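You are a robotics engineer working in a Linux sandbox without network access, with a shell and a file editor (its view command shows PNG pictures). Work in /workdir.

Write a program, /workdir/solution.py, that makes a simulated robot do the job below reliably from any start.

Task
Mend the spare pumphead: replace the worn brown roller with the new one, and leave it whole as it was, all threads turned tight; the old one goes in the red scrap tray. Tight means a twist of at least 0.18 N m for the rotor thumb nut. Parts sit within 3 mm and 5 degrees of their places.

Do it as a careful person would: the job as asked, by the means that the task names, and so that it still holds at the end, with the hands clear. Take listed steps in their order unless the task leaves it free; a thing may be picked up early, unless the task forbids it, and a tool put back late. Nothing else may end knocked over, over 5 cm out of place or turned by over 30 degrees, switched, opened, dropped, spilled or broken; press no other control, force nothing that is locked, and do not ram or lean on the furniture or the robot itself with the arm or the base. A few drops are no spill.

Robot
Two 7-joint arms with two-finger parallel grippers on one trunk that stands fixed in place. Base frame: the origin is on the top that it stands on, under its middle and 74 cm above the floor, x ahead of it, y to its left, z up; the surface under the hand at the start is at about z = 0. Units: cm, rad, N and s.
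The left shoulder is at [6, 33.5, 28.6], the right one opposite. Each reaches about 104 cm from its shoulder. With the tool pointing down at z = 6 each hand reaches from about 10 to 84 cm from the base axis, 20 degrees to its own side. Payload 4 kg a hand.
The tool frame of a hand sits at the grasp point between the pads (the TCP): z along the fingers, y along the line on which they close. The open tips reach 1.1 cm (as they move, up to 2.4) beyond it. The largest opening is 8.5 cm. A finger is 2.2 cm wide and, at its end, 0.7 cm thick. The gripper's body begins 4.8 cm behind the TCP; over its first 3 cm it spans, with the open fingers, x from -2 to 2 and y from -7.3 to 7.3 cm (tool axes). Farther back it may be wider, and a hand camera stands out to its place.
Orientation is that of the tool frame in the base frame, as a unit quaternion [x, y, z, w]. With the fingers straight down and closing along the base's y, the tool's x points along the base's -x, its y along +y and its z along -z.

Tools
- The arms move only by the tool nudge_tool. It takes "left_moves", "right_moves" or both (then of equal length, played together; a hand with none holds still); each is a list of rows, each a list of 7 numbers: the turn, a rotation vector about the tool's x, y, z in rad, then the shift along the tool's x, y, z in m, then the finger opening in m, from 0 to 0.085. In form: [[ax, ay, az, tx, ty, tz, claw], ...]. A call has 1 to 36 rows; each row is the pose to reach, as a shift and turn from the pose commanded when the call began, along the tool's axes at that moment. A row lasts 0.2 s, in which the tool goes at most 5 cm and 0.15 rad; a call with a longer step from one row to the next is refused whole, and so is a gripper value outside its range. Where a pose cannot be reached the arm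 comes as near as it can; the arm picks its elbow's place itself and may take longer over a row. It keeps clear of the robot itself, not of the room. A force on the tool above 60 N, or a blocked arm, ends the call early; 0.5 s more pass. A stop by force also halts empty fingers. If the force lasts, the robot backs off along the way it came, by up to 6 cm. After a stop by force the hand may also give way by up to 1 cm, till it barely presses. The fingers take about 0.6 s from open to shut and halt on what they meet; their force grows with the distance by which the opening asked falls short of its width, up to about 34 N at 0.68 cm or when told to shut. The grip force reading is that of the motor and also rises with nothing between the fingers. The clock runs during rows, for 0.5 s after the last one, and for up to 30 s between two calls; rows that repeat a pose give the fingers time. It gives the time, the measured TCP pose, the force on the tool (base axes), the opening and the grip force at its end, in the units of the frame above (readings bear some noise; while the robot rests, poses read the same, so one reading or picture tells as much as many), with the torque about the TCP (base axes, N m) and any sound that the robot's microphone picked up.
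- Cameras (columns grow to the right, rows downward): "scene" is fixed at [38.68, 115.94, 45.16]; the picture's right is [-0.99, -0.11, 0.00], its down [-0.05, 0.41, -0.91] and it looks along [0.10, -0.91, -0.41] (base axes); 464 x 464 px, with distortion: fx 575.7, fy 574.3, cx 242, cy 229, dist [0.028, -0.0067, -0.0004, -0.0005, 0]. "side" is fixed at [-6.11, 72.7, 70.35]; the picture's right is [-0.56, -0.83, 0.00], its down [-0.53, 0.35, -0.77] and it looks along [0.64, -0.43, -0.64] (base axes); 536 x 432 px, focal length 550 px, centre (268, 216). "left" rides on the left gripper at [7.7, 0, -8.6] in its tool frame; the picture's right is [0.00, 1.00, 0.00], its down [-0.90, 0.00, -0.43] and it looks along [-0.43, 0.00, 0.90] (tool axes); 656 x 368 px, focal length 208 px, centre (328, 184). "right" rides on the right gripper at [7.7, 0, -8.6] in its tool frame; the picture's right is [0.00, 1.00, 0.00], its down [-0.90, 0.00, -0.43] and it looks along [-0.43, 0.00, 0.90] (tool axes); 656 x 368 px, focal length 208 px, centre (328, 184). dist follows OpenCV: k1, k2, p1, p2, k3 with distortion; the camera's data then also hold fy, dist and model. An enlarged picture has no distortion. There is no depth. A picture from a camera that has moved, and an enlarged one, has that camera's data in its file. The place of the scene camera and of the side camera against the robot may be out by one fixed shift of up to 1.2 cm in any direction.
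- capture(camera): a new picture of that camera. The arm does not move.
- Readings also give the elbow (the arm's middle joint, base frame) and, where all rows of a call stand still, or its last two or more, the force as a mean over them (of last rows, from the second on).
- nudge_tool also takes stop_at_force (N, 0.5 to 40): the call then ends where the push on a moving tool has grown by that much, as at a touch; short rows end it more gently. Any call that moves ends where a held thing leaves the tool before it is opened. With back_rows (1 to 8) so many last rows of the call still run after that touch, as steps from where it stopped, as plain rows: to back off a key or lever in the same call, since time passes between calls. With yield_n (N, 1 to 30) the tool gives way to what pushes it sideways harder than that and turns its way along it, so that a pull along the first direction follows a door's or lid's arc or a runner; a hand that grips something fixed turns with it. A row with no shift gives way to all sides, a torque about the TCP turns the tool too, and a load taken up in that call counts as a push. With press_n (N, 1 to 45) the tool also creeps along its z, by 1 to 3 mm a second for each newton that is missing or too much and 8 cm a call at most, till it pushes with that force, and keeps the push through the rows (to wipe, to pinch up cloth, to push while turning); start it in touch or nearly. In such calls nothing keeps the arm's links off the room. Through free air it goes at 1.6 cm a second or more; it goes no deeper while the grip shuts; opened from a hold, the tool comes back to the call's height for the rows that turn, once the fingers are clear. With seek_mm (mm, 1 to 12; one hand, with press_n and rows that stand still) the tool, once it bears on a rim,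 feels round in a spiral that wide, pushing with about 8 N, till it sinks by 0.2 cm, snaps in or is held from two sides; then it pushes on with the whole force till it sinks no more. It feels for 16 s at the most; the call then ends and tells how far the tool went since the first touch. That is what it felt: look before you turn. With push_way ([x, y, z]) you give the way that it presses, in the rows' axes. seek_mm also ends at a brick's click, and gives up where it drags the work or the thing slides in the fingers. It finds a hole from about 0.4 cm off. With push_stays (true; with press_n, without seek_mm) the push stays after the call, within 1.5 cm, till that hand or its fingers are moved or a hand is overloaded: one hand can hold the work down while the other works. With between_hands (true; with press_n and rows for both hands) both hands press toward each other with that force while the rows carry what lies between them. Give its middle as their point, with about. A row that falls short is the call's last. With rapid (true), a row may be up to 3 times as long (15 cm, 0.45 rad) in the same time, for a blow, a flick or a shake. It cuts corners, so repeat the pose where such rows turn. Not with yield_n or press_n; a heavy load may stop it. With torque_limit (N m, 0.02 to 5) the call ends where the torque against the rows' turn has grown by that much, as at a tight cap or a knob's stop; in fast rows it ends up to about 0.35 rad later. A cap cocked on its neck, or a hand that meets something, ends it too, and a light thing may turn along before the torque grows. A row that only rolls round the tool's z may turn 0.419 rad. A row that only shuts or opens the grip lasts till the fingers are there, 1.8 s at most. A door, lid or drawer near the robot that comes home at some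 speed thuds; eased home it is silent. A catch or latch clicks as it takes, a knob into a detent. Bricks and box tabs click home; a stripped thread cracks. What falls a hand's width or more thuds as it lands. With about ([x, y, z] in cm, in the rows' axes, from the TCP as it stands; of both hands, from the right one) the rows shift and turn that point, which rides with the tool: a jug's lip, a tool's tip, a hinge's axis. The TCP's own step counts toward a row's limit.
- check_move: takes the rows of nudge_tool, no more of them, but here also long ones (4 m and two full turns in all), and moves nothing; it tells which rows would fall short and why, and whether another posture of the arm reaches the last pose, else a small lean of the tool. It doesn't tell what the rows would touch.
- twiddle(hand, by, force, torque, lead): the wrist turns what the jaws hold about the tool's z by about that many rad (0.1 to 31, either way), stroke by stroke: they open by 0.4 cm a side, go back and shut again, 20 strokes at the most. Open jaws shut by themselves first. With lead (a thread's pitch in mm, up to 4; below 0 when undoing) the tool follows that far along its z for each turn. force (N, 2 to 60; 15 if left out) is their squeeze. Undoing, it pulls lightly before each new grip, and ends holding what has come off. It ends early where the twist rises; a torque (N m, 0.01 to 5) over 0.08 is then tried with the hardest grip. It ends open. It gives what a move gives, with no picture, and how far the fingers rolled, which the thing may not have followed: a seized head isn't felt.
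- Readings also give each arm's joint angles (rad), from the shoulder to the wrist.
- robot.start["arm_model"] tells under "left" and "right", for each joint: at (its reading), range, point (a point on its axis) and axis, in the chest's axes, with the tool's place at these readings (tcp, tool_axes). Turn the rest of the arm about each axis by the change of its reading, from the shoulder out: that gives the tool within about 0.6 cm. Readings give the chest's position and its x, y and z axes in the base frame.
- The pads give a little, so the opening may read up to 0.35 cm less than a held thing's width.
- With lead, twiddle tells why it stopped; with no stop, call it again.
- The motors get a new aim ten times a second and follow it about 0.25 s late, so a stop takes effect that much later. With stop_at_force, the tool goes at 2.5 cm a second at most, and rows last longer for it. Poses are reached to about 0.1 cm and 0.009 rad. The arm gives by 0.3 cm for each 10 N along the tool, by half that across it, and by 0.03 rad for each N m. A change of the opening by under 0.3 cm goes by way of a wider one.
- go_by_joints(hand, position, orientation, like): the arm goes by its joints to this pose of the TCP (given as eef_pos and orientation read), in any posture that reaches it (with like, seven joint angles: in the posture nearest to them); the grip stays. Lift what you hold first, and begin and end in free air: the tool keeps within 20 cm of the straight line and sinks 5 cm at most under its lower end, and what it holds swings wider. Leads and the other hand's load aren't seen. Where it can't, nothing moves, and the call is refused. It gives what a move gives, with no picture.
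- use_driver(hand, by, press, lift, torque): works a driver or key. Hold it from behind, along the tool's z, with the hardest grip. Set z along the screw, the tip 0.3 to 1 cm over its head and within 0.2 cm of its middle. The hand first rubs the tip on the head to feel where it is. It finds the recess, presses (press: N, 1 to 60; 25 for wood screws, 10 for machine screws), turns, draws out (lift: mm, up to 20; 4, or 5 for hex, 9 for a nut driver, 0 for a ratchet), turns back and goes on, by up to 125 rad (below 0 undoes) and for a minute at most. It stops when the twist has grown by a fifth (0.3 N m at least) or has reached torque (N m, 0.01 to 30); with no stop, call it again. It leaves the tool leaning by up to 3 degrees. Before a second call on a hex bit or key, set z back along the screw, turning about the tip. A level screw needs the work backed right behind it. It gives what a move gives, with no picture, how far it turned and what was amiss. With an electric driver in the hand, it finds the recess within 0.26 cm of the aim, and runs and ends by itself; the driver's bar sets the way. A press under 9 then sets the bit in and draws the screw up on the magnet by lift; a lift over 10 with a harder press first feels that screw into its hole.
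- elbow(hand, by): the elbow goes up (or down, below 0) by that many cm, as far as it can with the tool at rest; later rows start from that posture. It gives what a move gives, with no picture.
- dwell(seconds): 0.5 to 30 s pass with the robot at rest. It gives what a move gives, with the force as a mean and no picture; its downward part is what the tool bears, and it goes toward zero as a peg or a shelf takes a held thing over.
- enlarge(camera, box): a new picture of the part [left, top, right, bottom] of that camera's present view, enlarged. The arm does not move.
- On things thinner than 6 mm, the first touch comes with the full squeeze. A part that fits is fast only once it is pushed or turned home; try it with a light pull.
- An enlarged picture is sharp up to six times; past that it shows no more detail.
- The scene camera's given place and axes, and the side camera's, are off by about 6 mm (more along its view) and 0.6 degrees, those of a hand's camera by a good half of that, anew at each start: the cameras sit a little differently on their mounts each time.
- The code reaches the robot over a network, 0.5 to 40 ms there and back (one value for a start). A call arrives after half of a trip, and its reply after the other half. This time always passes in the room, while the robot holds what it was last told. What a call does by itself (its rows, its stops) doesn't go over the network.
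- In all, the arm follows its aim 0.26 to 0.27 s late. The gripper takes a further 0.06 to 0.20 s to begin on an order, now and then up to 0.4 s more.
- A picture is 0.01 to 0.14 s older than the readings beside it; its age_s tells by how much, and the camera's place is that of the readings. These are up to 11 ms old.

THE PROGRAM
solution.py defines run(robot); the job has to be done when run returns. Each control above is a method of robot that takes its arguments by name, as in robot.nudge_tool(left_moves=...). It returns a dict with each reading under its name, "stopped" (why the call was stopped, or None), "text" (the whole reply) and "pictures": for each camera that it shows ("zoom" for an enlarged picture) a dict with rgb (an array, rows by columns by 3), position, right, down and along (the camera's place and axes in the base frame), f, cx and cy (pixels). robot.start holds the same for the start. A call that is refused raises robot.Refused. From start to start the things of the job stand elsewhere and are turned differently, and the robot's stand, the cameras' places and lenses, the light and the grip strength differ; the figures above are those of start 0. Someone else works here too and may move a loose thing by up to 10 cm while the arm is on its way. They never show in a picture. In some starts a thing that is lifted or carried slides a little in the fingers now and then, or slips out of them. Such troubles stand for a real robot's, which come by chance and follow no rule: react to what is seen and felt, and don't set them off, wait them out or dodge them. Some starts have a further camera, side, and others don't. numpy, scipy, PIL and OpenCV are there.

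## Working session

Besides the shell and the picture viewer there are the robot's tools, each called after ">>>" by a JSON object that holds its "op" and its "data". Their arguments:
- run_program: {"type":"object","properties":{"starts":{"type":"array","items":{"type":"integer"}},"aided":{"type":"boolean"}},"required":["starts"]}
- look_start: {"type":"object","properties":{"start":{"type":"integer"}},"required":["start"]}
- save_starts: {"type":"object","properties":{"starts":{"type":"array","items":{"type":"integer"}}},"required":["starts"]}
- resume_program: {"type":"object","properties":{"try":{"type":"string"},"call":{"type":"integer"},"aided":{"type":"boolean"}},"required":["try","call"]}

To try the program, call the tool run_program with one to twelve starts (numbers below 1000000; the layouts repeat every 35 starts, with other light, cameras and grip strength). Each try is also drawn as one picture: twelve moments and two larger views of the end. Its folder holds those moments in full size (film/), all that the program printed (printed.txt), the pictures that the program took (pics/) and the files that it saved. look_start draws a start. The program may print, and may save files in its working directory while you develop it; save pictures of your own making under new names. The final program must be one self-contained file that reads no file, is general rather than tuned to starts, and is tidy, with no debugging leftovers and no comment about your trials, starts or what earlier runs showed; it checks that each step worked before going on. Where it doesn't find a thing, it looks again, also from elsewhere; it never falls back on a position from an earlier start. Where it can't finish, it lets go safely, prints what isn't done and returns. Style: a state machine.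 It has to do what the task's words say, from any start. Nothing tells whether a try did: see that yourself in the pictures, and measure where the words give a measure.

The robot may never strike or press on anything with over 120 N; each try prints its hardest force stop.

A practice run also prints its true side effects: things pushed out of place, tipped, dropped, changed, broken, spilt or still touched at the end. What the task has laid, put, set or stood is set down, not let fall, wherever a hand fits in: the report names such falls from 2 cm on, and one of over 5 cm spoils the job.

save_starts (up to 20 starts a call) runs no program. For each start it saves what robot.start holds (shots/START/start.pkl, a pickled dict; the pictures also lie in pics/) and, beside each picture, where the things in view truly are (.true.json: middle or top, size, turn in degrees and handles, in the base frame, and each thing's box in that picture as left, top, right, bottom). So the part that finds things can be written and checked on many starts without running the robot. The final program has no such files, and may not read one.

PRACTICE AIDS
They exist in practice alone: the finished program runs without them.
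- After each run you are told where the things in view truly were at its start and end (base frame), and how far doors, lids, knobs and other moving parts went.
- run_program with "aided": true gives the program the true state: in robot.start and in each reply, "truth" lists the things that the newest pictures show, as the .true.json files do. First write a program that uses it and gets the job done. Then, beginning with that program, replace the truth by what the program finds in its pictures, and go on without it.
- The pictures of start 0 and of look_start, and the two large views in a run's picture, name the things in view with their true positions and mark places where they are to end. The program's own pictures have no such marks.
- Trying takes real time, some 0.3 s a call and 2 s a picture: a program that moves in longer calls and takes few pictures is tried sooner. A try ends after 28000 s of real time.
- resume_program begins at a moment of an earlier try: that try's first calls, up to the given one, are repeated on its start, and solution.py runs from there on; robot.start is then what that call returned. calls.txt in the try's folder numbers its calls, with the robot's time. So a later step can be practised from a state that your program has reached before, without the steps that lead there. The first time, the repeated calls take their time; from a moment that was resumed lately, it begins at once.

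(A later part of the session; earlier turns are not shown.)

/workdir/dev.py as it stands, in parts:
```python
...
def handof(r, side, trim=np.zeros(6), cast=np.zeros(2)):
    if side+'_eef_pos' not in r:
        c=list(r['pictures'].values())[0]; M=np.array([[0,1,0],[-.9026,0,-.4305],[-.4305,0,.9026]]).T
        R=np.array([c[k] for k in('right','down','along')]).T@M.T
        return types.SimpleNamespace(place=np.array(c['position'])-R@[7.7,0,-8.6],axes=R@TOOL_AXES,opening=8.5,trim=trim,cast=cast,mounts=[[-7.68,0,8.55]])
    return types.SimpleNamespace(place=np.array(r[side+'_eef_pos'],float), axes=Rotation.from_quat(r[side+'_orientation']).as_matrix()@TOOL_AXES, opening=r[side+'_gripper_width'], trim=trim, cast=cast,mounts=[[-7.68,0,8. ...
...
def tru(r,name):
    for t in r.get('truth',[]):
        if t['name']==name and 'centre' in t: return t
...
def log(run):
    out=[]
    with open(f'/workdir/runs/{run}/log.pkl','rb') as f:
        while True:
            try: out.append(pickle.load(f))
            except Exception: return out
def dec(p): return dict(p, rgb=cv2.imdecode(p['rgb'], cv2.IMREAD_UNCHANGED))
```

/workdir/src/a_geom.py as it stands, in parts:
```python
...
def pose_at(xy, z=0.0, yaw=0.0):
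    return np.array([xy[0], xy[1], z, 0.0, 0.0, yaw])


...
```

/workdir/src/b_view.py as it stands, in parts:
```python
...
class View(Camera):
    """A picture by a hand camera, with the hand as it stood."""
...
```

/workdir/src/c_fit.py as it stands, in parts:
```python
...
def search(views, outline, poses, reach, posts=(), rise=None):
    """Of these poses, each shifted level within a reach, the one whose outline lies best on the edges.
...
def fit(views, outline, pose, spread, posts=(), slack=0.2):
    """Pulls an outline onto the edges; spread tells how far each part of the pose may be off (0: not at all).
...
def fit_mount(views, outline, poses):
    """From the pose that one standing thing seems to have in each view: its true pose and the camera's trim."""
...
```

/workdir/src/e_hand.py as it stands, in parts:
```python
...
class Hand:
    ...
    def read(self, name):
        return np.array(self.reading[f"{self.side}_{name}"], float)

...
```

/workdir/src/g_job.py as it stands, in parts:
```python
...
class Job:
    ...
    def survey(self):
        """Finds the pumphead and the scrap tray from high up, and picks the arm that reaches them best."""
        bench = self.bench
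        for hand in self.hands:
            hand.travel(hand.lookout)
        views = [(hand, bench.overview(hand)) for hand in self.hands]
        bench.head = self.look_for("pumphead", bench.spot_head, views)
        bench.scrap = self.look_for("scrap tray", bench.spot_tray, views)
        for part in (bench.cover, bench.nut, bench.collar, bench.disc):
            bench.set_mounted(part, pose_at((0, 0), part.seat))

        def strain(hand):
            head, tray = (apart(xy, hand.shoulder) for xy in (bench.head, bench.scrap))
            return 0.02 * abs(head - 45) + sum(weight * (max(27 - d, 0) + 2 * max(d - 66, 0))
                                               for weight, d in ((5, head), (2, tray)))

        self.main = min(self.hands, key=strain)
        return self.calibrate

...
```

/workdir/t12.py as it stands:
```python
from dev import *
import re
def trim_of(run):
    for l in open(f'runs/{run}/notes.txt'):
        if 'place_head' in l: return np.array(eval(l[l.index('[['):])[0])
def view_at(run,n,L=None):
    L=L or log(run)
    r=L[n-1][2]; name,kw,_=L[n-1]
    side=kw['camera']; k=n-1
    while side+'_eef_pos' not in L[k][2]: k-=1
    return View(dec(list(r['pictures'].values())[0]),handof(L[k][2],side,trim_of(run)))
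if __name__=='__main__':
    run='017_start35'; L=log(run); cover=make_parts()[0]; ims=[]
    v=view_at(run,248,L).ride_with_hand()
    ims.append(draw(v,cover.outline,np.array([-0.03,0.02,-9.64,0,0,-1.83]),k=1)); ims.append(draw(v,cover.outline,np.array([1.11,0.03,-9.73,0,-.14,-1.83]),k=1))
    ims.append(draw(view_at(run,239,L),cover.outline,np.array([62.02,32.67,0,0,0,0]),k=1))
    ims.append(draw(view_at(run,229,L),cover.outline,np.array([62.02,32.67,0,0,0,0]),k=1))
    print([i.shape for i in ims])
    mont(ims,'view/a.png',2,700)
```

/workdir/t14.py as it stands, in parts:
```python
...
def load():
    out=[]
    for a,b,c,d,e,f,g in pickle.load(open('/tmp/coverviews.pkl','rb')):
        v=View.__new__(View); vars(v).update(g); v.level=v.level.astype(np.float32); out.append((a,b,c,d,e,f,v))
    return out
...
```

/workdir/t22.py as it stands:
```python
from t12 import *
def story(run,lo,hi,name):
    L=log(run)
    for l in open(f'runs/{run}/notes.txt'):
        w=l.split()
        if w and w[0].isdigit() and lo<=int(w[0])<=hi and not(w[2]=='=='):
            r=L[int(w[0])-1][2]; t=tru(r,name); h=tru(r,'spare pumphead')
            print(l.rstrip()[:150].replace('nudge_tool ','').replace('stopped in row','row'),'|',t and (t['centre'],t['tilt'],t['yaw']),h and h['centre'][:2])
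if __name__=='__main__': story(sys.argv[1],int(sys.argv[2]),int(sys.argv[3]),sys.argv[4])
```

View /workdir/view/a.png

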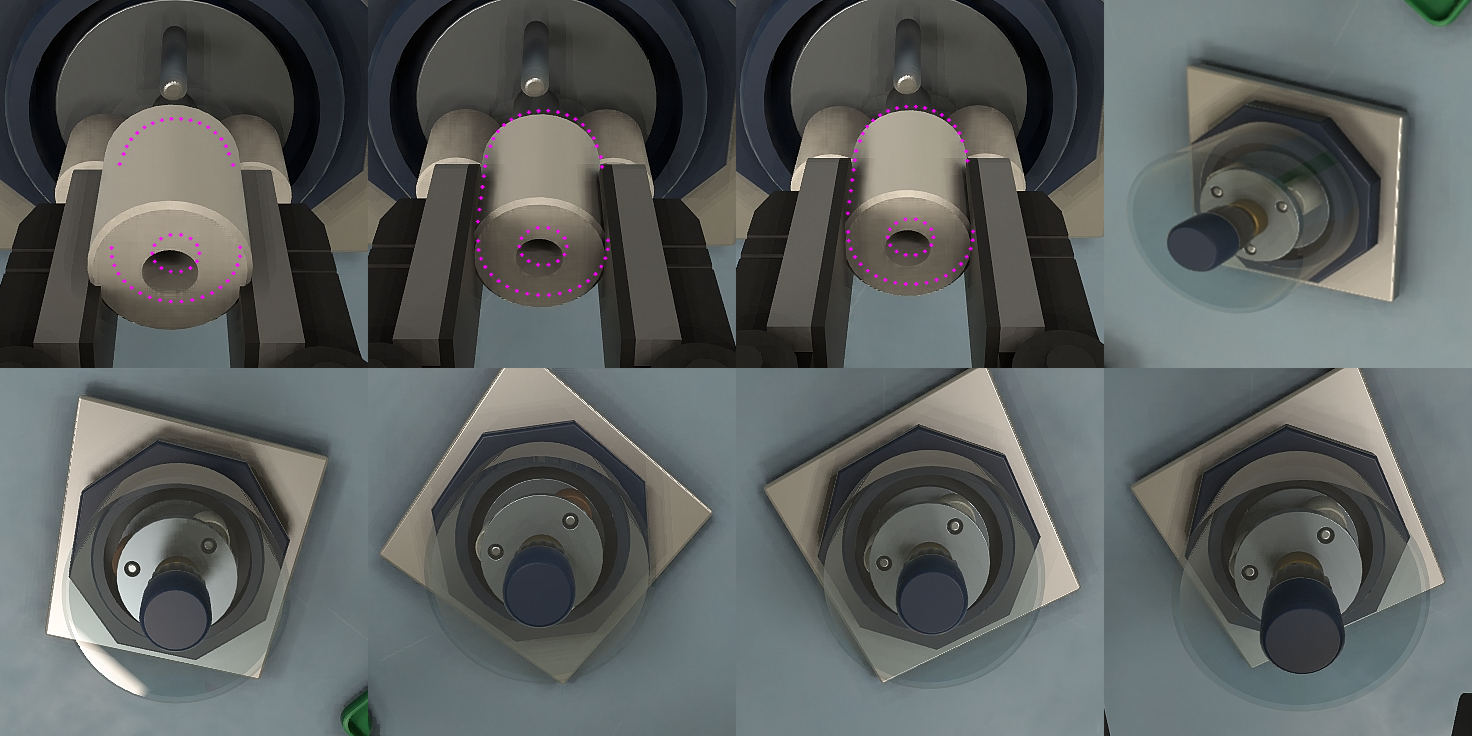

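```bash
cd /workdir; cat > t23.py <<'EOF'
from t12 import *
import os
out={}
for run in sorted(os.listdir('runs')):
    if run[:3] not in sys.argv[1:]: continue
    L=log(run); lines=open(f'runs/{run}/notes.txt').read().splitlines(); head=None; start=None; sets=[]
    for l in lines:
        w=l.split()
        if head is None and w[2]=='head' and 'None' not in l: head=np.array(l[l.index('[')+1:l.index(']')].split(),float)
        if w[2]=='==' and w[3]=='calibrate': start=int(w[0])
        if start and (w[2] in('place_head','!!')):
            V=[]
            for i in range(start,int(w[0])):
                if L[i][0]=='enlarge':
                    side=L[i][1]['camera']; k=i
                    while side+'_eef_pos' not in L[k][2]: k-=1
                    v=View(dec(L[i][2]['pictures']['zoom']),handof(L[k][2],side)); v.level=v.level.astype(np.float16); V.append(vars(v))
            sets.append(V); start=None
            if w[2]=='place_head': break
    out[run]=(pose_at(head,0,head[5]),sets,tru(L[0][2],'spare pumphead'))
pickle.dump(out,open('/tmp/calib.pkl','wb')); print(len(out))
EOF
python t23.py 016 017 018
cat > t24.py <<'EOF'
from t12 import *
def mk(g):
    v=View.__new__(View); vars(v).update(g); v.level=v.level.astype(np.float32); return v
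C=pickle.load(open('/tmp/calib.pkl','rb'))
if __name__=='__main__':
  for run,(head,sets,t) in C.items():
    for V in sets:
        V=[mk(g) for g in V]; P=[];S=[]
        for view in V:
            pose = search([view], whole_outline, [head + [0, 0, 0, 0, 0, a] for a in (-0.06, 0, 0.06)], 2.5)
            pose, share = fit([view], whole_outline, pose, [1, 1, 1, 0.01, 0.01, 0.1], slack=0.4); P.append(pose);S.append(share)
        ok=[i for i in range(len(V)) if S[i]>.5]
        h,trim=fit_mount([V[i] for i in ok],whole_outline,[P[i] for i in ok]); S2=[]
        for v in V: v.trim=trim; S2.append(fit([v],whole_outline,h,[1e-3,1e-3,0,0,0,0],slack=.08)[1])
        print(run[4:].ljust(8),'share',np.round(S,2),'z',np.round([p[2] for p in P],2),'trim',np.round(trim[:3],2),'after',np.round(S2,2))
EOF
python t24.py
```

```text
36
start25  share [0.82 0.88 0.88 0.83 0.85] z [-0.62 -0.49 -0.44 -0.41 -0.43] trim [ 0.16 -0.31 -0.66] after [0.88 0.92 0.87 0.85 0.85]
start26  share [0.87 0.81 0.86 0.88 0.81] z [0.25 0.28 0.33 0.33 0.29] trim [ 0.1  -0.22  0.2 ] after [0.88 0.79 0.86 0.79 0.73]
start27  share [0.84 0.79 0.81 0.8  0.75] z [-0.51 -0.62 -0.58 -0.54 -0.5 ] trim [ 0.33 -0.01 -0.62] after [0.89 0.8  0.81 0.83 0.74]
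start28  share [0.86 0.87 0.81 0.8  0.75] z [-0.34 -0.26 -0.25 -0.22 -0.15] trim [-0.01  0.32 -0.12] after [0.86 0.84 0.9  0.72 0.74]
start29  share [0.87 0.81 0.81 0.84 0.85] z [0.26 0.27 0.3  0.39 0.33] trim [-0.11  0.15  0.37] after [0.9  0.78 0.81 0.79 0.77]
start30  share [0.86 0.84 0.88 0.9  0.79] z [-0.9  -0.93 -0.96 -0.92 -0.88] trim [-0.39 -0.27 -1.13] after [0.9  0.83 0.88 0.91 0.74]
start31  share [0.88 0.82 0.87 0.88 0.81] z [-0.74 -0.82 -0.77 -0.78 -0.73] trim [-0.06  0.29 -0.77] after [0.9  0.82 0.87 0.84 0.76]
start32  share [0.8  0.82 0.86 0.87 0.76] z [-0.05  0.12  0.11  0.14  0.14] trim [-0.12 -0.09  0.07] after [0.85 0.87 0.82 0.8  0.75]
start33  share [0.9  0.84 0.88 0.88 0.78] z [-0.02  0.08  0.1   0.    0.13] trim [-0.17 -0.02  0.01] after [0.89 0.81 0.88 0.83 0.73]
start34  share [0.9  0.84 0.87 0.86 0.72] z [-0.03 -0.06 -0.07 -0.15 -0.04] trim [ 0.02 -0.14 -0.16] after [0.91 0.79 0.89 0.78 0.69]
start6   share [0.76 0.86 0.84 0.82 0.76] z [-0.02 -0.03  0.07 -0.05 -0.  ] trim [ 0.12 -0.08 -0.09] after [0.77 0.88 0.88 0.84 0.68]
start9   share [0.91 0.83 0.83 0.87 0.84] z [-0.27 -0.08 -0.09 -0.09 -0.07] trim [-0.02 -0.42 -0.33] after [0.81 0.81 0.8  0.84 0.79]
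start35  share [0.84 0.85 0.85 0.84 0.79] z [-0.29 -0.38 -0.22 -0.4  -0.39] trim [ 0.03  0.1  -0.36] after [0.85 0.86 0.82 0.85 0.8 ]
start36  share [0.9  0.9  0.88 0.88 0.87] z [-0.17 -0.23 -0.13 -0.23 -0.19] trim [ 0.11  0.18 -0.11] after [0.88 0.92 0.92 0.92 0.83]
start37  share [0.77 0.85 0.85 0.85 0.87] z [0.19 0.1  0.22 0.15 0.1 ] trim [-0.15 -0.03  0.12] after [0.69 0.84 0.82 0.8  0.73]
start38  share [0.89 0.84 0.84 0.87 0.82] z [0.11 0.16 0.31 0.22 0.22] trim [0.15 0.11 0.23] after [0.88 0.81 0.85 0.88 0.77]
start40  share [0.83 0.81 0.85 0.87 0.76] z [-0.16 -0.2  -0.21 -0.18 -0.12] trim [-0.11 -0.07 -0.25] after [0.79 0.83 0.88 0.81 0.8 ]
start42  share [0.79 0.82 0.82 0.72 0.76] z [-0.49 -0.62 -0.46 -0.4  -0.6 ] trim [ 0.04 -0.3  -0.73] after [0.82 0.77 0.75 0.77 0.7 ]
start43  share [0.85 0.86 0.91 0.82 0.83] z [-0.19  0.    0.02  0.03  0.05] trim [ 0.29  0.01 -0.09] after [0.9  0.82 0.9  0.86 0.82]
start45  share [0.83 0.81 0.84 0.82 0.81] z [-0.28 -0.22 -0.06 -0.22 -0.24] trim [-0.24  0.06 -0.27] after [0.85 0.78 0.79 0.84 0.84]
start46  share [0.86 0.89 0.89 0.93 0.81] z [0.27 0.17 0.23 0.29 0.27] trim [-0.07 -0.03  0.23] after [0.87 0.83 0.93 0.91 0.85]
start47  share [0.87 0.86 0.9  0.88 0.76] z [0.18 0.22 0.22 0.25 0.16] trim [-0.41  0.01  0.2 ] after [0.92 0.85 0.85 0.85 0.76]
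start48  share [0.87 0.82 0.89 0.92 0.8 ] z [-0.26 -0.34 -0.31 -0.31 -0.27] trim [ 0.32  0.07 -0.32] after [0.9  0.84 0.91 0.89 0.79]
start58  share [0.82 0.87 0.87 0.84 0.91] z [-0.32 -0.21 -0.25 -0.36 -0.3 ] trim [ 0.18 -0.32 -0.51] after [0.79 0.93 0.89 0.87 0.91]
start39  share [0.88 0.79 0.82 0.73 0.85] z [-0.06 -0.06 -0.07  0.02 -0.1 ] trim [-0.18  0.15  0.01] after [0.9  0.79 0.86 0.8  0.72]
start41  share [0.86 0.85 0.86 0.83 0.83] z [-0.28 -0.22 -0.19 -0.21 -0.25] trim [0.29 0.76 0.06] after [0.78 0.87 0.86 0.79 0.82]
start44  share [0.81 0.83 0.88 0.84 0.76] z [0.71 0.72 0.83 0.77 0.65] trim [-0.08 -0.37  0.61] after [0.84 0.82 0.84 0.84 0.72]
start49  share [0.83 0.84 0.87 0.9  0.81] z [0.28 0.29 0.27 0.3  0.33] trim [-0.19  0.13  0.36] after [0.84 0.83 0.89 0.8  0.8 ]
start50  share [0.83 0.87 0.87 0.44 0.41] z [ 0.98  1.14  1.01 -0.16 -0.03] trim [ 0.12 -0.11  1.04] after [0.83 0.87 0.93 0.67 0.58]
start50  share [0.82 0.6  0.95 0.57 0.48] z [0.96 0.78 0.96 0.44 0.58] trim [0.12 0.04 0.77] after [0.81 0.65 0.74 0.51 0.45]
start51  share [0.89 0.81 0.87 0.85 0.78] z [0.22 0.23 0.27 0.16 0.3 ] trim [-0.25 -0.39  0.07] after [0.85 0.84 0.88 0.91 0.78]
start52  share [0.83 0.84 0.92 0.83 0.84] z [ 0.04  0.01  0.16  0.04 -0.02] trim [0.32 0.09 0.04] after [0.85 0.85 0.92 0.81 0.76]
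start53  share [0.91 0.84 0.87 0.8  0.8 ] z [ 0.08  0.1   0.08 -0.04 -0.01] trim [-0.14  0.03 -0.01] after [0.87 0.8  0.79 0.85 0.78]
start54  share [0.92 0.89 0.87 0.87 0.91] z [0.08 0.13 0.15 0.14 0.18] trim [-0.26  0.32  0.31] after [0.91 0.9  0.91 0.89 0.84]
start56  share [0.87 0.77 0.81 0.83 0.79] z [-0.4  -0.45 -0.45 -0.43 -0.42] trim [-0.07  0.21 -0.39] after [0.91 0.83 0.77 0.79 0.79]
start57  share [0.9  0.87 0.85 0.9  0.92] z [-0.31 -0.18 -0.15 -0.11 -0.14] trim [ 0.02  0.31 -0.1 ] after [0.93 0.89 0.84 0.83 0.82]
start59  share [0.83 0.8  0.86 0.88 0.84] z [ 0.01  0.02  0.03 -0.11  0.03] trim [ 0.2  -0.07 -0.1 ] after [0.84 0.81 0.88 0.88 0.83]
```

```bash
cd /workdir; f=runs/018_start54/notes.txt; grep -n 'place_head' $f | cut -c1-140; n=$(grep -m1 'drill at' $f | awk '{print $1}'); grep -E 'comb|found disc' $f | cut -c1-170; a=$(grep 'does not go home' $f | head -1 | awk '{print $1}'); python t22.py 018_start54 $((a-22)) $((a+14)) 'rotor disc' | grep -v ' head ' | cut -c1-190; b=$(grep 'does not go home' $f | tail -1 | awk '{print $1}'); python t22.py 018_start54 $b $((b+16)) 'rotor disc' | grep -v 'judge' | cut -c1-190
```

```text
8:  21   33.0    place_head [20.49 -4.55  0.    0.    0.   -0.73] [[-0.256, 0.32, 0.311, -0.002, 0.002, 0.001]]
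 127  331.9    comb disc [20.49 -4.62  6.94 -0.23 -0.02 -0.72] mid [20.48 -4.55  7.23] true [20.5, -4.5, 7.3] tilt 14 cpu 56.18
 127  331.9 == found disc left [20.48 -4.55  7.23] tilt 12.98 true [20.5, -4.5, 7.3] tilt 14
 146  390.4 == found disc left [ 16.38 -17.65   0.3 ] tilt 0.00 true [16.4, -17.6, 0.3] tilt 0
 230  498.8    comb disc [ 18.91 -13.08   0.88   0.27  -0.24  -1.87] mid [ 18.84 -13.15   1.17] true [18.8, -13.1, 1.3] tilt 21 cpu 53.67
 230  498.8 == found disc left [ 18.84 -13.15   1.17] tilt 20.66 true [18.8, -13.1, 1.3] tilt 21
 230  498.8    comb disc [ 18.91 -13.08   0.88   0.27  -0.24  -1.87] mid [ 18.84 -13.15   1.17] true [18.8, -13.1, 1.3] tilt 21 cpu 53.67 | ([18.8, -13.1, 1.3], 21, -19.0) [20.5, -4.5]
 231  498.8    choose left [ 18.45 -13.58   2.55   3.97   0.4 ] polar [48.23  2.14] of 76 | ([18.8, -13.1, 1.3], 21, -19.0) [20.5, -4.5]
 233  532.6   elbow {'by': 15} [18.45, -13.53, 16.07] F [0.4, -0.6, -0.1] w 7.20 j7 -2.31 | ([18.8, -13.1, 1.3], 21, -19.0) [20.5, -4.5]
 242  544.5    choose left [20.18 -4.51  7.61  3.01  0.04] polar [40.11  1.08] of 3 | ([18.8, -13.1, 1.8], 21, -19.0) [20.5, -4.5]
 245  547.1    judge disc [-0.24  0.   -1.58  0.   -0.04  0.45] 0.93 | ([20.6, -4.6, 10.7], 1, -72.0) [20.5, -4.5]
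 245  547.1    judge disc [-0.31  0.   -1.48  0.   -0.04  0.45] 0.92 | ([20.6, -4.6, 10.7], 1, -72.0) [20.5, -4.5]
 245  547.1    judge disc [-0.31  0.   -1.47  0.   -0.04  0.45] 0.91 | ([20.6, -4.6, 10.7], 1, -72.0) [20.5, -4.5]
 245  547.1    hold [-0.24  0.   -1.58  0.   -0.04  0.45] w 5.58 | ([20.6, -4.6, 10.7], 1, -72.0) [20.5, -4.5]
 249  552.7   {'stop_at_force': 3} [20.24, -4.54, 9.83] F [-0.4, 0.0, -0.3] w 5.58 j7 -1.27   row 9 (left hand): touch | ([20.6, -4.6, 8.7], 1, -72.0) [20.5, -4.5]
 250  560.4   {'press_n': 8, 'seek_mm': 3} [20.17, -4.45, 7.85] F [0.9, -1.4, 1.0] w 5.58 j7 -1.28   row 4 (left hand): it sank  | ([20.5, -4.5, 6.7], 1, -72.0) [20.5, -4.5]
 251  577.6   {'press_n': 8, 'seek_mm': 5} [20.19, -4.56, 7.82] F [-2.4, 3.9, 2.9] w 5.58 j7 -1.28 | ([20.5, -4.6, 6.6], 2, -72.0) [20.5, -4.5]
 251  577.6 !! Trouble('the disc does not go home') | ([20.5, -4.6, 6.6], 2, -72.0) [20.5, -4.5]
 254  580.9    choose left [20.68 -4.31  7.57  0.92  0.04] polar [40.1  -1.03] of 3 | ([20.6, -4.7, 9.8], 1, -71.0) [20.5, -4.5]
 257  585.1    judge disc [-0.21 -0.   -1.54  0.   -0.04  0.44] 0.94 | ([20.6, -4.7, 10.0], 2, 168.0) [20.5, -4.5]
 257  585.1    judge disc [-0.28 -0.   -1.46  0.   -0.04  0.45] 0.92 | ([20.6, -4.7, 10.0], 2, 168.0) [20.5, -4.5]
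 257  585.1    judge disc [-0.29 -0.   -1.44  0.   -0.03  0.45] 0.91 | ([20.6, -4.7, 10.0], 2, 168.0) [20.5, -4.5]
 257  585.1    hold [-0.21 -0.   -1.54  0.   -0.04  0.44] w 5.58 | ([20.6, -4.7, 10.0], 2, 168.0) [20.5, -4.5]
 261  590.1   {'stop_at_force': 3} [20.65, -4.36, 9.94] F [-0.2, 0.0, 1.0] w 5.58 j7 0.50   row 7 (left hand): touch | ([20.4, -4.7, 8.8], 1, 168.0) [20.5, -4.5]
 262  596.0   {'press_n': 8, 'seek_mm': 3} [20.75, -4.21, 7.82] F [-0.5, 1.0, 2.4] w 5.58 j7 0.45   row 4 (left hand): it sank a | ([20.5, -4.5, 6.7], 2, 168.0) [20.5, -4.5]
 263  602.1   {'press_n': 8, 'seek_mm': 5} [20.67, -4.19, 7.77] F [0.2, 0.0, 1.5] w 5.58 j7 0.43   row 4 (left hand): it sank an | ([20.5, -4.5, 6.6], 3, 168.0) [20.5, -4.5]
 263  602.1 !! Trouble('the disc does not go home') | ([20.5, -4.5, 6.6], 3, 168.0) [20.5, -4.5]
 327  773.2   {'press_n': 8, 'seek_mm': 5} [20.68, -4.29, 7.76] F [1.3, 6.0, 10.3] w 5.58 j7 0.51 | ([20.5, -4.6, 6.5], 2, 168.0) [20.5, -4.5]
 327  773.2 !! Trouble('the disc does not go home') | ([20.5, -4.6, 6.5], 2, 168.0) [20.5, -4.5]
 330  776.5    choose left [20.21 -4.51  7.46  2.96  0.04] polar [40.12  1.03] of 3 | ([20.5, -4.8, 9.4], 2, 168.0) [20.5, -4.5]
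 332  780.7    head [-0.02  0.06  0.    0.    0.   -0.  ] | ([20.4, -4.8, 9.4], 2, -72.0) [20.5, -4.5]
 333  780.7    hold [-0.2  -0.01 -1.7   0.   -0.04  0.51] w 5.58 | ([20.4, -4.8, 9.4], 2, -72.0) [20.5, -4.5]
 338  787.9   {'stop_at_force': 3} [20.26, -4.46, 9.21] F [0.6, 0.4, 0.7] w 5.58 j7 -1.13   row 15 (left hand): touch | ([20.5, -4.5, 7.9], 2, -72.0) [20.5, -4.5]
 339  792.2   {'press_n': 8, 'seek_mm': 3} [20.25, -4.46, 7.84] F [0.1, -0.6, 1.3] w 5.58 j7 -1.13   row 4 (left hand): it sank  | ([20.5, -4.5, 6.5], 2, -72.0) [20.5, -4.5]
 342  795.7    seated True | ([20.5, -4.5, 6.3], 0, -72.0) [20.5, -4.5]
 343  795.7    choose left [ 10.27 -15.61   2.65   2.67   0.  ] polar [48.8   1.01] of 410 | ([20.5, -4.5, 6.3], 0, -72.0) [20.5, -4.5]
```

```bash
cd /workdir; echo "disc seen_seated z:"; for f in runs/01[678]*/notes.txt; do grep -B1 ' seated ' $f | grep 'judge disc' | awk -F'[][]' '{split($2,a," "); printf "%s ", a[3]}'; done; echo; for p in collar 'thumb nut' 'new roller' cover; do echo $p; for f in runs/01[678]*/notes.txt; do grep -B1 ' seated ' $f | grep "judge $p" | awk -F'[][]' '{split($2,a," "); printf "%s(%s) ", a[3], substr($3,2)}'; done; echo; done | cut -c1-520; f=runs/018_start59/notes.txt; a=$(grep 'drill at' $f | tail -1 | awk '{print $1}'); python t22.py 018_start59 $a $((a+62)) 'rotor thumb nut' | grep -v -e ' head ' -e choose | cut -c1-170 | head -30
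```

```text
disc seen_seated z:
6.15 6.09 6.13 6.07 6.08 6.08 6.09 6.1 6.14 6.07 5.96 6.06 6.08 6.1 6.05 6.06 6.07 5.95 6.07 6.09 6.2 6.16 6.12 6.04 6. 6.06 6.07 6.12 6.08 5.94 6.13 6.09 5.96 6.12 6.06 
collar
6.71(0.88) 6.6(0.88) 6.63(0.87) 6.65(0.89) 6.68(0.88) 6.69(0.91) 6.73(0.88) 6.63(0.89) 6.63(0.94) 6.57(0.85) 6.53(0.89) 6.7(0.88) 6.56(0.90) 6.64(0.91) 6.59(0.89) 6.63(0.86) 6.64(0.90) 6.5(0.86) 6.62(0.89) 6.61(0.90) 6.72(0.91) 6.68(0.89) 6.67(0.81) 6.71(0.90) 6.52(0.89) 6.53(0.90) 6.6(0.89) 6.7(0.89) 6.71(0.88) 6.52(0.85) 6.65(0.90) 6.66(0.90) 6.62(0.87) 6.65(0.90) 6.63(0.88) 
thumb nut
7.91(0.81) 7.91(0.93) 7.81(0.91) 7.78(0.88) 7.89(0.94) 7.81(0.92) 7.85(0.97) 7.81(0.92) 7.79(0.93) 7.71(0.90) 7.79(0.96) 7.88(0.95) 7.74(0.87) 7.86(0.85) 7.83(0.97) 7.85(0.93) 7.8(0.93) 7.82(0.90) 7.84(0.86) 7.71(0.94) 7.87(0.96) 7.86(0.80) 7.83(0.89) 7.85(0.97) 7.78(0.95) 7.82(0.95) 7.83(0.98) 7.88(0.94) 7.87(0.91) 7.81(0.81) 7.76(0.85) 7.84(0.85) 
new roller
3.61(0.91) 3.6(0.93) 3.67(0.92) 3.63(0.91) 3.64(0.91) 3.59(0.90) 3.63(0.92) 3.65(0.90) 3.63(0.92) 3.64(0.92) 3.55(0.93) 3.65(0.86) 3.61(0.91) 3.6(0.94) 3.58(0.93) 3.61(0.88) 3.59(0.95) 3.53(0.91) 3.61(0.94) 3.6(0.89) 3.67(0.89) 3.63(0.94) 3.65(0.91) 3.51(0.75) 3.56(0.90) 3.57(0.91) 3.59(0.90) 3.63(0.94) 3.63(0.92) 3.57(0.92) 3.65(0.90) 3.62(0.95) 3.62(0.92) 3.62(0.92) 3.64(0.92) 
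cover
3.03(0.84) 2.93(0.68) 2.94(0.75) 2.88(0.78) 2.94(0.76) 2.93(0.79) 2.86(0.72) 2.89(0.71) 2.93(0.80) 2.82(0.73) 2.82(0.65) 2.93(0.77) 2.8(0.67) 2.93(0.80) 2.87(0.82) 2.91(0.73) 2.9(0.73) 2.73(0.68) 2.91(0.77) 2.83(0.69) 3.03(0.77) 2.96(0.80) 2.95(0.79) 2.89(0.72) 2.87(0.93) 2.99(0.94) 2.97(0.85) 3.02(0.89) 3.03(0.93) 2.87(0.81) 3.05(0.98) 
 298  589.1    drill at 8.71 | ([41.9, -23.0, 1.9], 1, 48.0) [33.2, -9.2]
 299  595.1   {} [38.17, -15.19, 9.08] F [-0.2, 0.5, -0.8] w 0.00 j7 -0.25   DRILL: the held thing left the tool | ([39.1, -16.7, 0.9], 0, 156.0) [33.2, -9.2]
 299  595.1 !! Trouble('the right hand did not get to its place (DRILL: the held thing left the tool)') | ([39.1, -16.7, 0.9], 0, 156.0) [33.2, -9.2]
 305  600.5    judge thumb nut [ 39.23 -16.67   0.     0.     0.    -0.9 ] 0.82 | ([39.1, -16.7, 0.9], 0, 156.0) [33.2, -9.2]
 305  600.5    judge thumb nut [ 39.15 -16.84   1.7    3.14   0.    -0.9 ] 0.68 | ([39.1, -16.7, 0.9], 0, 156.0) [33.2, -9.2]
 305  600.5    judge thumb nut [ 40.57 -16.75   1.22  -0.04  -1.59  -0.9 ] 0.38 | ([39.1, -16.7, 0.9], 0, 156.0) [33.2, -9.2]
 307  607.1   elbow {'by': 15} [33.27, -9.32, 17.9] F [-0.1, 0.6, -1.3] w 8.54 j7 1.79 | ([39.1, -16.7, 0.9], 0, 156.0) [33.2, -9.2]
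 313  614.6    comb thumb nut [ 39.22 -16.39   2.33   2.87  -0.    -0.9 ] mid [ 39.22 -16.71   1.17] true [39.1, -16.7, 0.9] tilt 0 cpu 35.88 | ([39.1, -16.7, 0.9], 0, 15
 324  660.0   elbow {'by': 15} [44.36, 2.26, 5.58] F [0.4, -0.1, -0.5] w 2.58 j7 -2.31 | ([45.3, 0.8, 4.6], 90, -150.0) [33.2, -9.2]
 326  663.7   {'stop_at_force': 3} [44.34, 2.22, 2.47] F [0.0, -0.5, 0.1] w 2.58 j7 -2.33   row 8 (right hand): touch | ([45.2, 0.7, 1.5], 90, -150.0) [33.2, -9.2]
 329  667.4    judge thumb nut [44.35  0.53 -0.    0.    0.   -0.24] 0.51 | ([44.4, 0.2, 1.3], 90, -150.0) [33.2, -9.2]
 329  667.4    judge thumb nut [44.32  0.39  1.7   3.14  0.   -0.24] 0.51 | ([44.4, 0.2, 1.3], 90, -150.0) [33.2, -9.2]
 329  667.4    judge thumb nut [43.7   1.5   1.26  1.37  0.77 -0.24] 0.78 | ([44.4, 0.2, 1.3], 90, -150.0) [33.2, -9.2]
 332  672.8   elbow {'by': 15} [44.7, -0.32, 15.99] F [-0.2, -1.1, -0.5] w 4.15 j7 -0.97 | ([44.4, 0.2, 1.3], 90, -150.0) [33.2, -9.2]
 333  672.8    judge thumb nut [43.71  1.43  1.26  1.3   0.74 -0.24] 0.64 | ([44.4, 0.2, 1.3], 90, -150.0) [33.2, -9.2]
 335  674.9    judge thumb nut [43.65  1.46  1.26  1.32  0.75 -0.24] 0.67 | ([44.4, 0.2, 1.3], 90, -150.0) [33.2, -9.2]
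 342  685.2   elbow {'by': 15} [43.8, 3.21, 5.65] F [-0.2, -0.3, -0.1] w 2.54 j7 -2.35 | ([44.4, 2.1, 5.1], 179, -58.0) [33.2, -9.2]
 344  689.0   {'stop_at_force': 3} [43.8, 3.21, 2.48] F [0.9, -0.4, 1.7] w 2.54 j7 -2.37   row 9 (right hand): touch | ([44.4, 2.1, 1.9], 179, -58.0) [33.2, -9.2]
 347  692.4    judge thumb nut [44.4   2.43 -0.    0.    0.   -0.24] 0.73 | ([44.3, 2.3, 0.9], 180, -56.0) [33.2, -9.2]
 347  692.4    judge thumb nut [44.47  2.37  1.7   3.14  0.   -0.24] 0.71 | ([44.3, 2.3, 0.9], 180, -56.0) [33.2, -9.2]
 347  692.4    judge thumb nut [44.53  2.77  1.22 -0.02 -1.58 -0.24] 0.16 | ([44.3, 2.3, 0.9], 180, -56.0) [33.2, -9.2]
 350  695.4    judge thumb nut [44.42  2.3   0.    0.    0.   -0.24] 0.55 | ([44.3, 2.3, 0.9], 180, -56.0) [33.2, -9.2]
 352  697.4    judge thumb nut [44.59  1.99 -0.    0.    0.   -0.24] 0.62 | ([44.3, 2.3, 0.9], 180, -56.0) [33.2, -9.2]
 360  712.2   elbow {'by': 15} [33.47, -9.12, 12.54] F [1.0, 0.1, -0.5] w 2.64 j7 1.76 | ([33.4, -9.1, 10.6], 180, 159.0) [33.2, -9.2]
```

```bash
cd /workdir; ls; wc -l src/*.py; cat mk.sh; ls runs | tail -30
```

```text
__pycache__
base_dev.py
dev.py
lib_dev.py
mk.sh
mont.py
old
pics
runs
sheet.py
shots
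solution.py
src
start0
t1.py
t10.py
t11.py
t12.py
t13.py
t14.py
t15.py
t16.py
t17.py
t18.py
t19.py
t2.py
t20.py
t21.py
t22.py
t23.py
t24.py
t3.py
t4.py
t5.py
t6.py
t7.py
t8.py
t9.py
topdown.py
view
  122 src/a_geom.py
  119 src/b_view.py
  139 src/c_fit.py
  150 src/d_things.py
  227 src/e_hand.py
  201 src/f_scene.py
  626 src/g_job.py
   99 src/z_dev.py
 1683 total
#!/bin/bash
# mk.sh dev [drill chance] [seed] [nutless] | final
cd /workdir
if [ "$1" = final ]; then cat src/[a-h]_*.py > solution.py; else cat src/[a-h]_*.py src/z_dev.py | sed "s/__DRILL__/${2:-0}/; s/__SEED__/${3:-0}/; s/__NUTLESS__/${4:-0}/" > solution.py; fi
python -m py_compile solution.py && wc -l solution.py; python -m pyflakes solution.py 2>/dev/null
016_start31
016_start32
016_start33
016_start34
016_start6
016_start9
017_start35
017_start36
017_start37
017_start38
017_start40
017_start42
017_start43
017_start45
017_start46
017_start47
017_start48
017_start58
018_start39
018_start41
018_start44
018_start49
018_start50
018_start51
018_start52
018_start53
018_start54
018_start56
018_start57
018_start59
```

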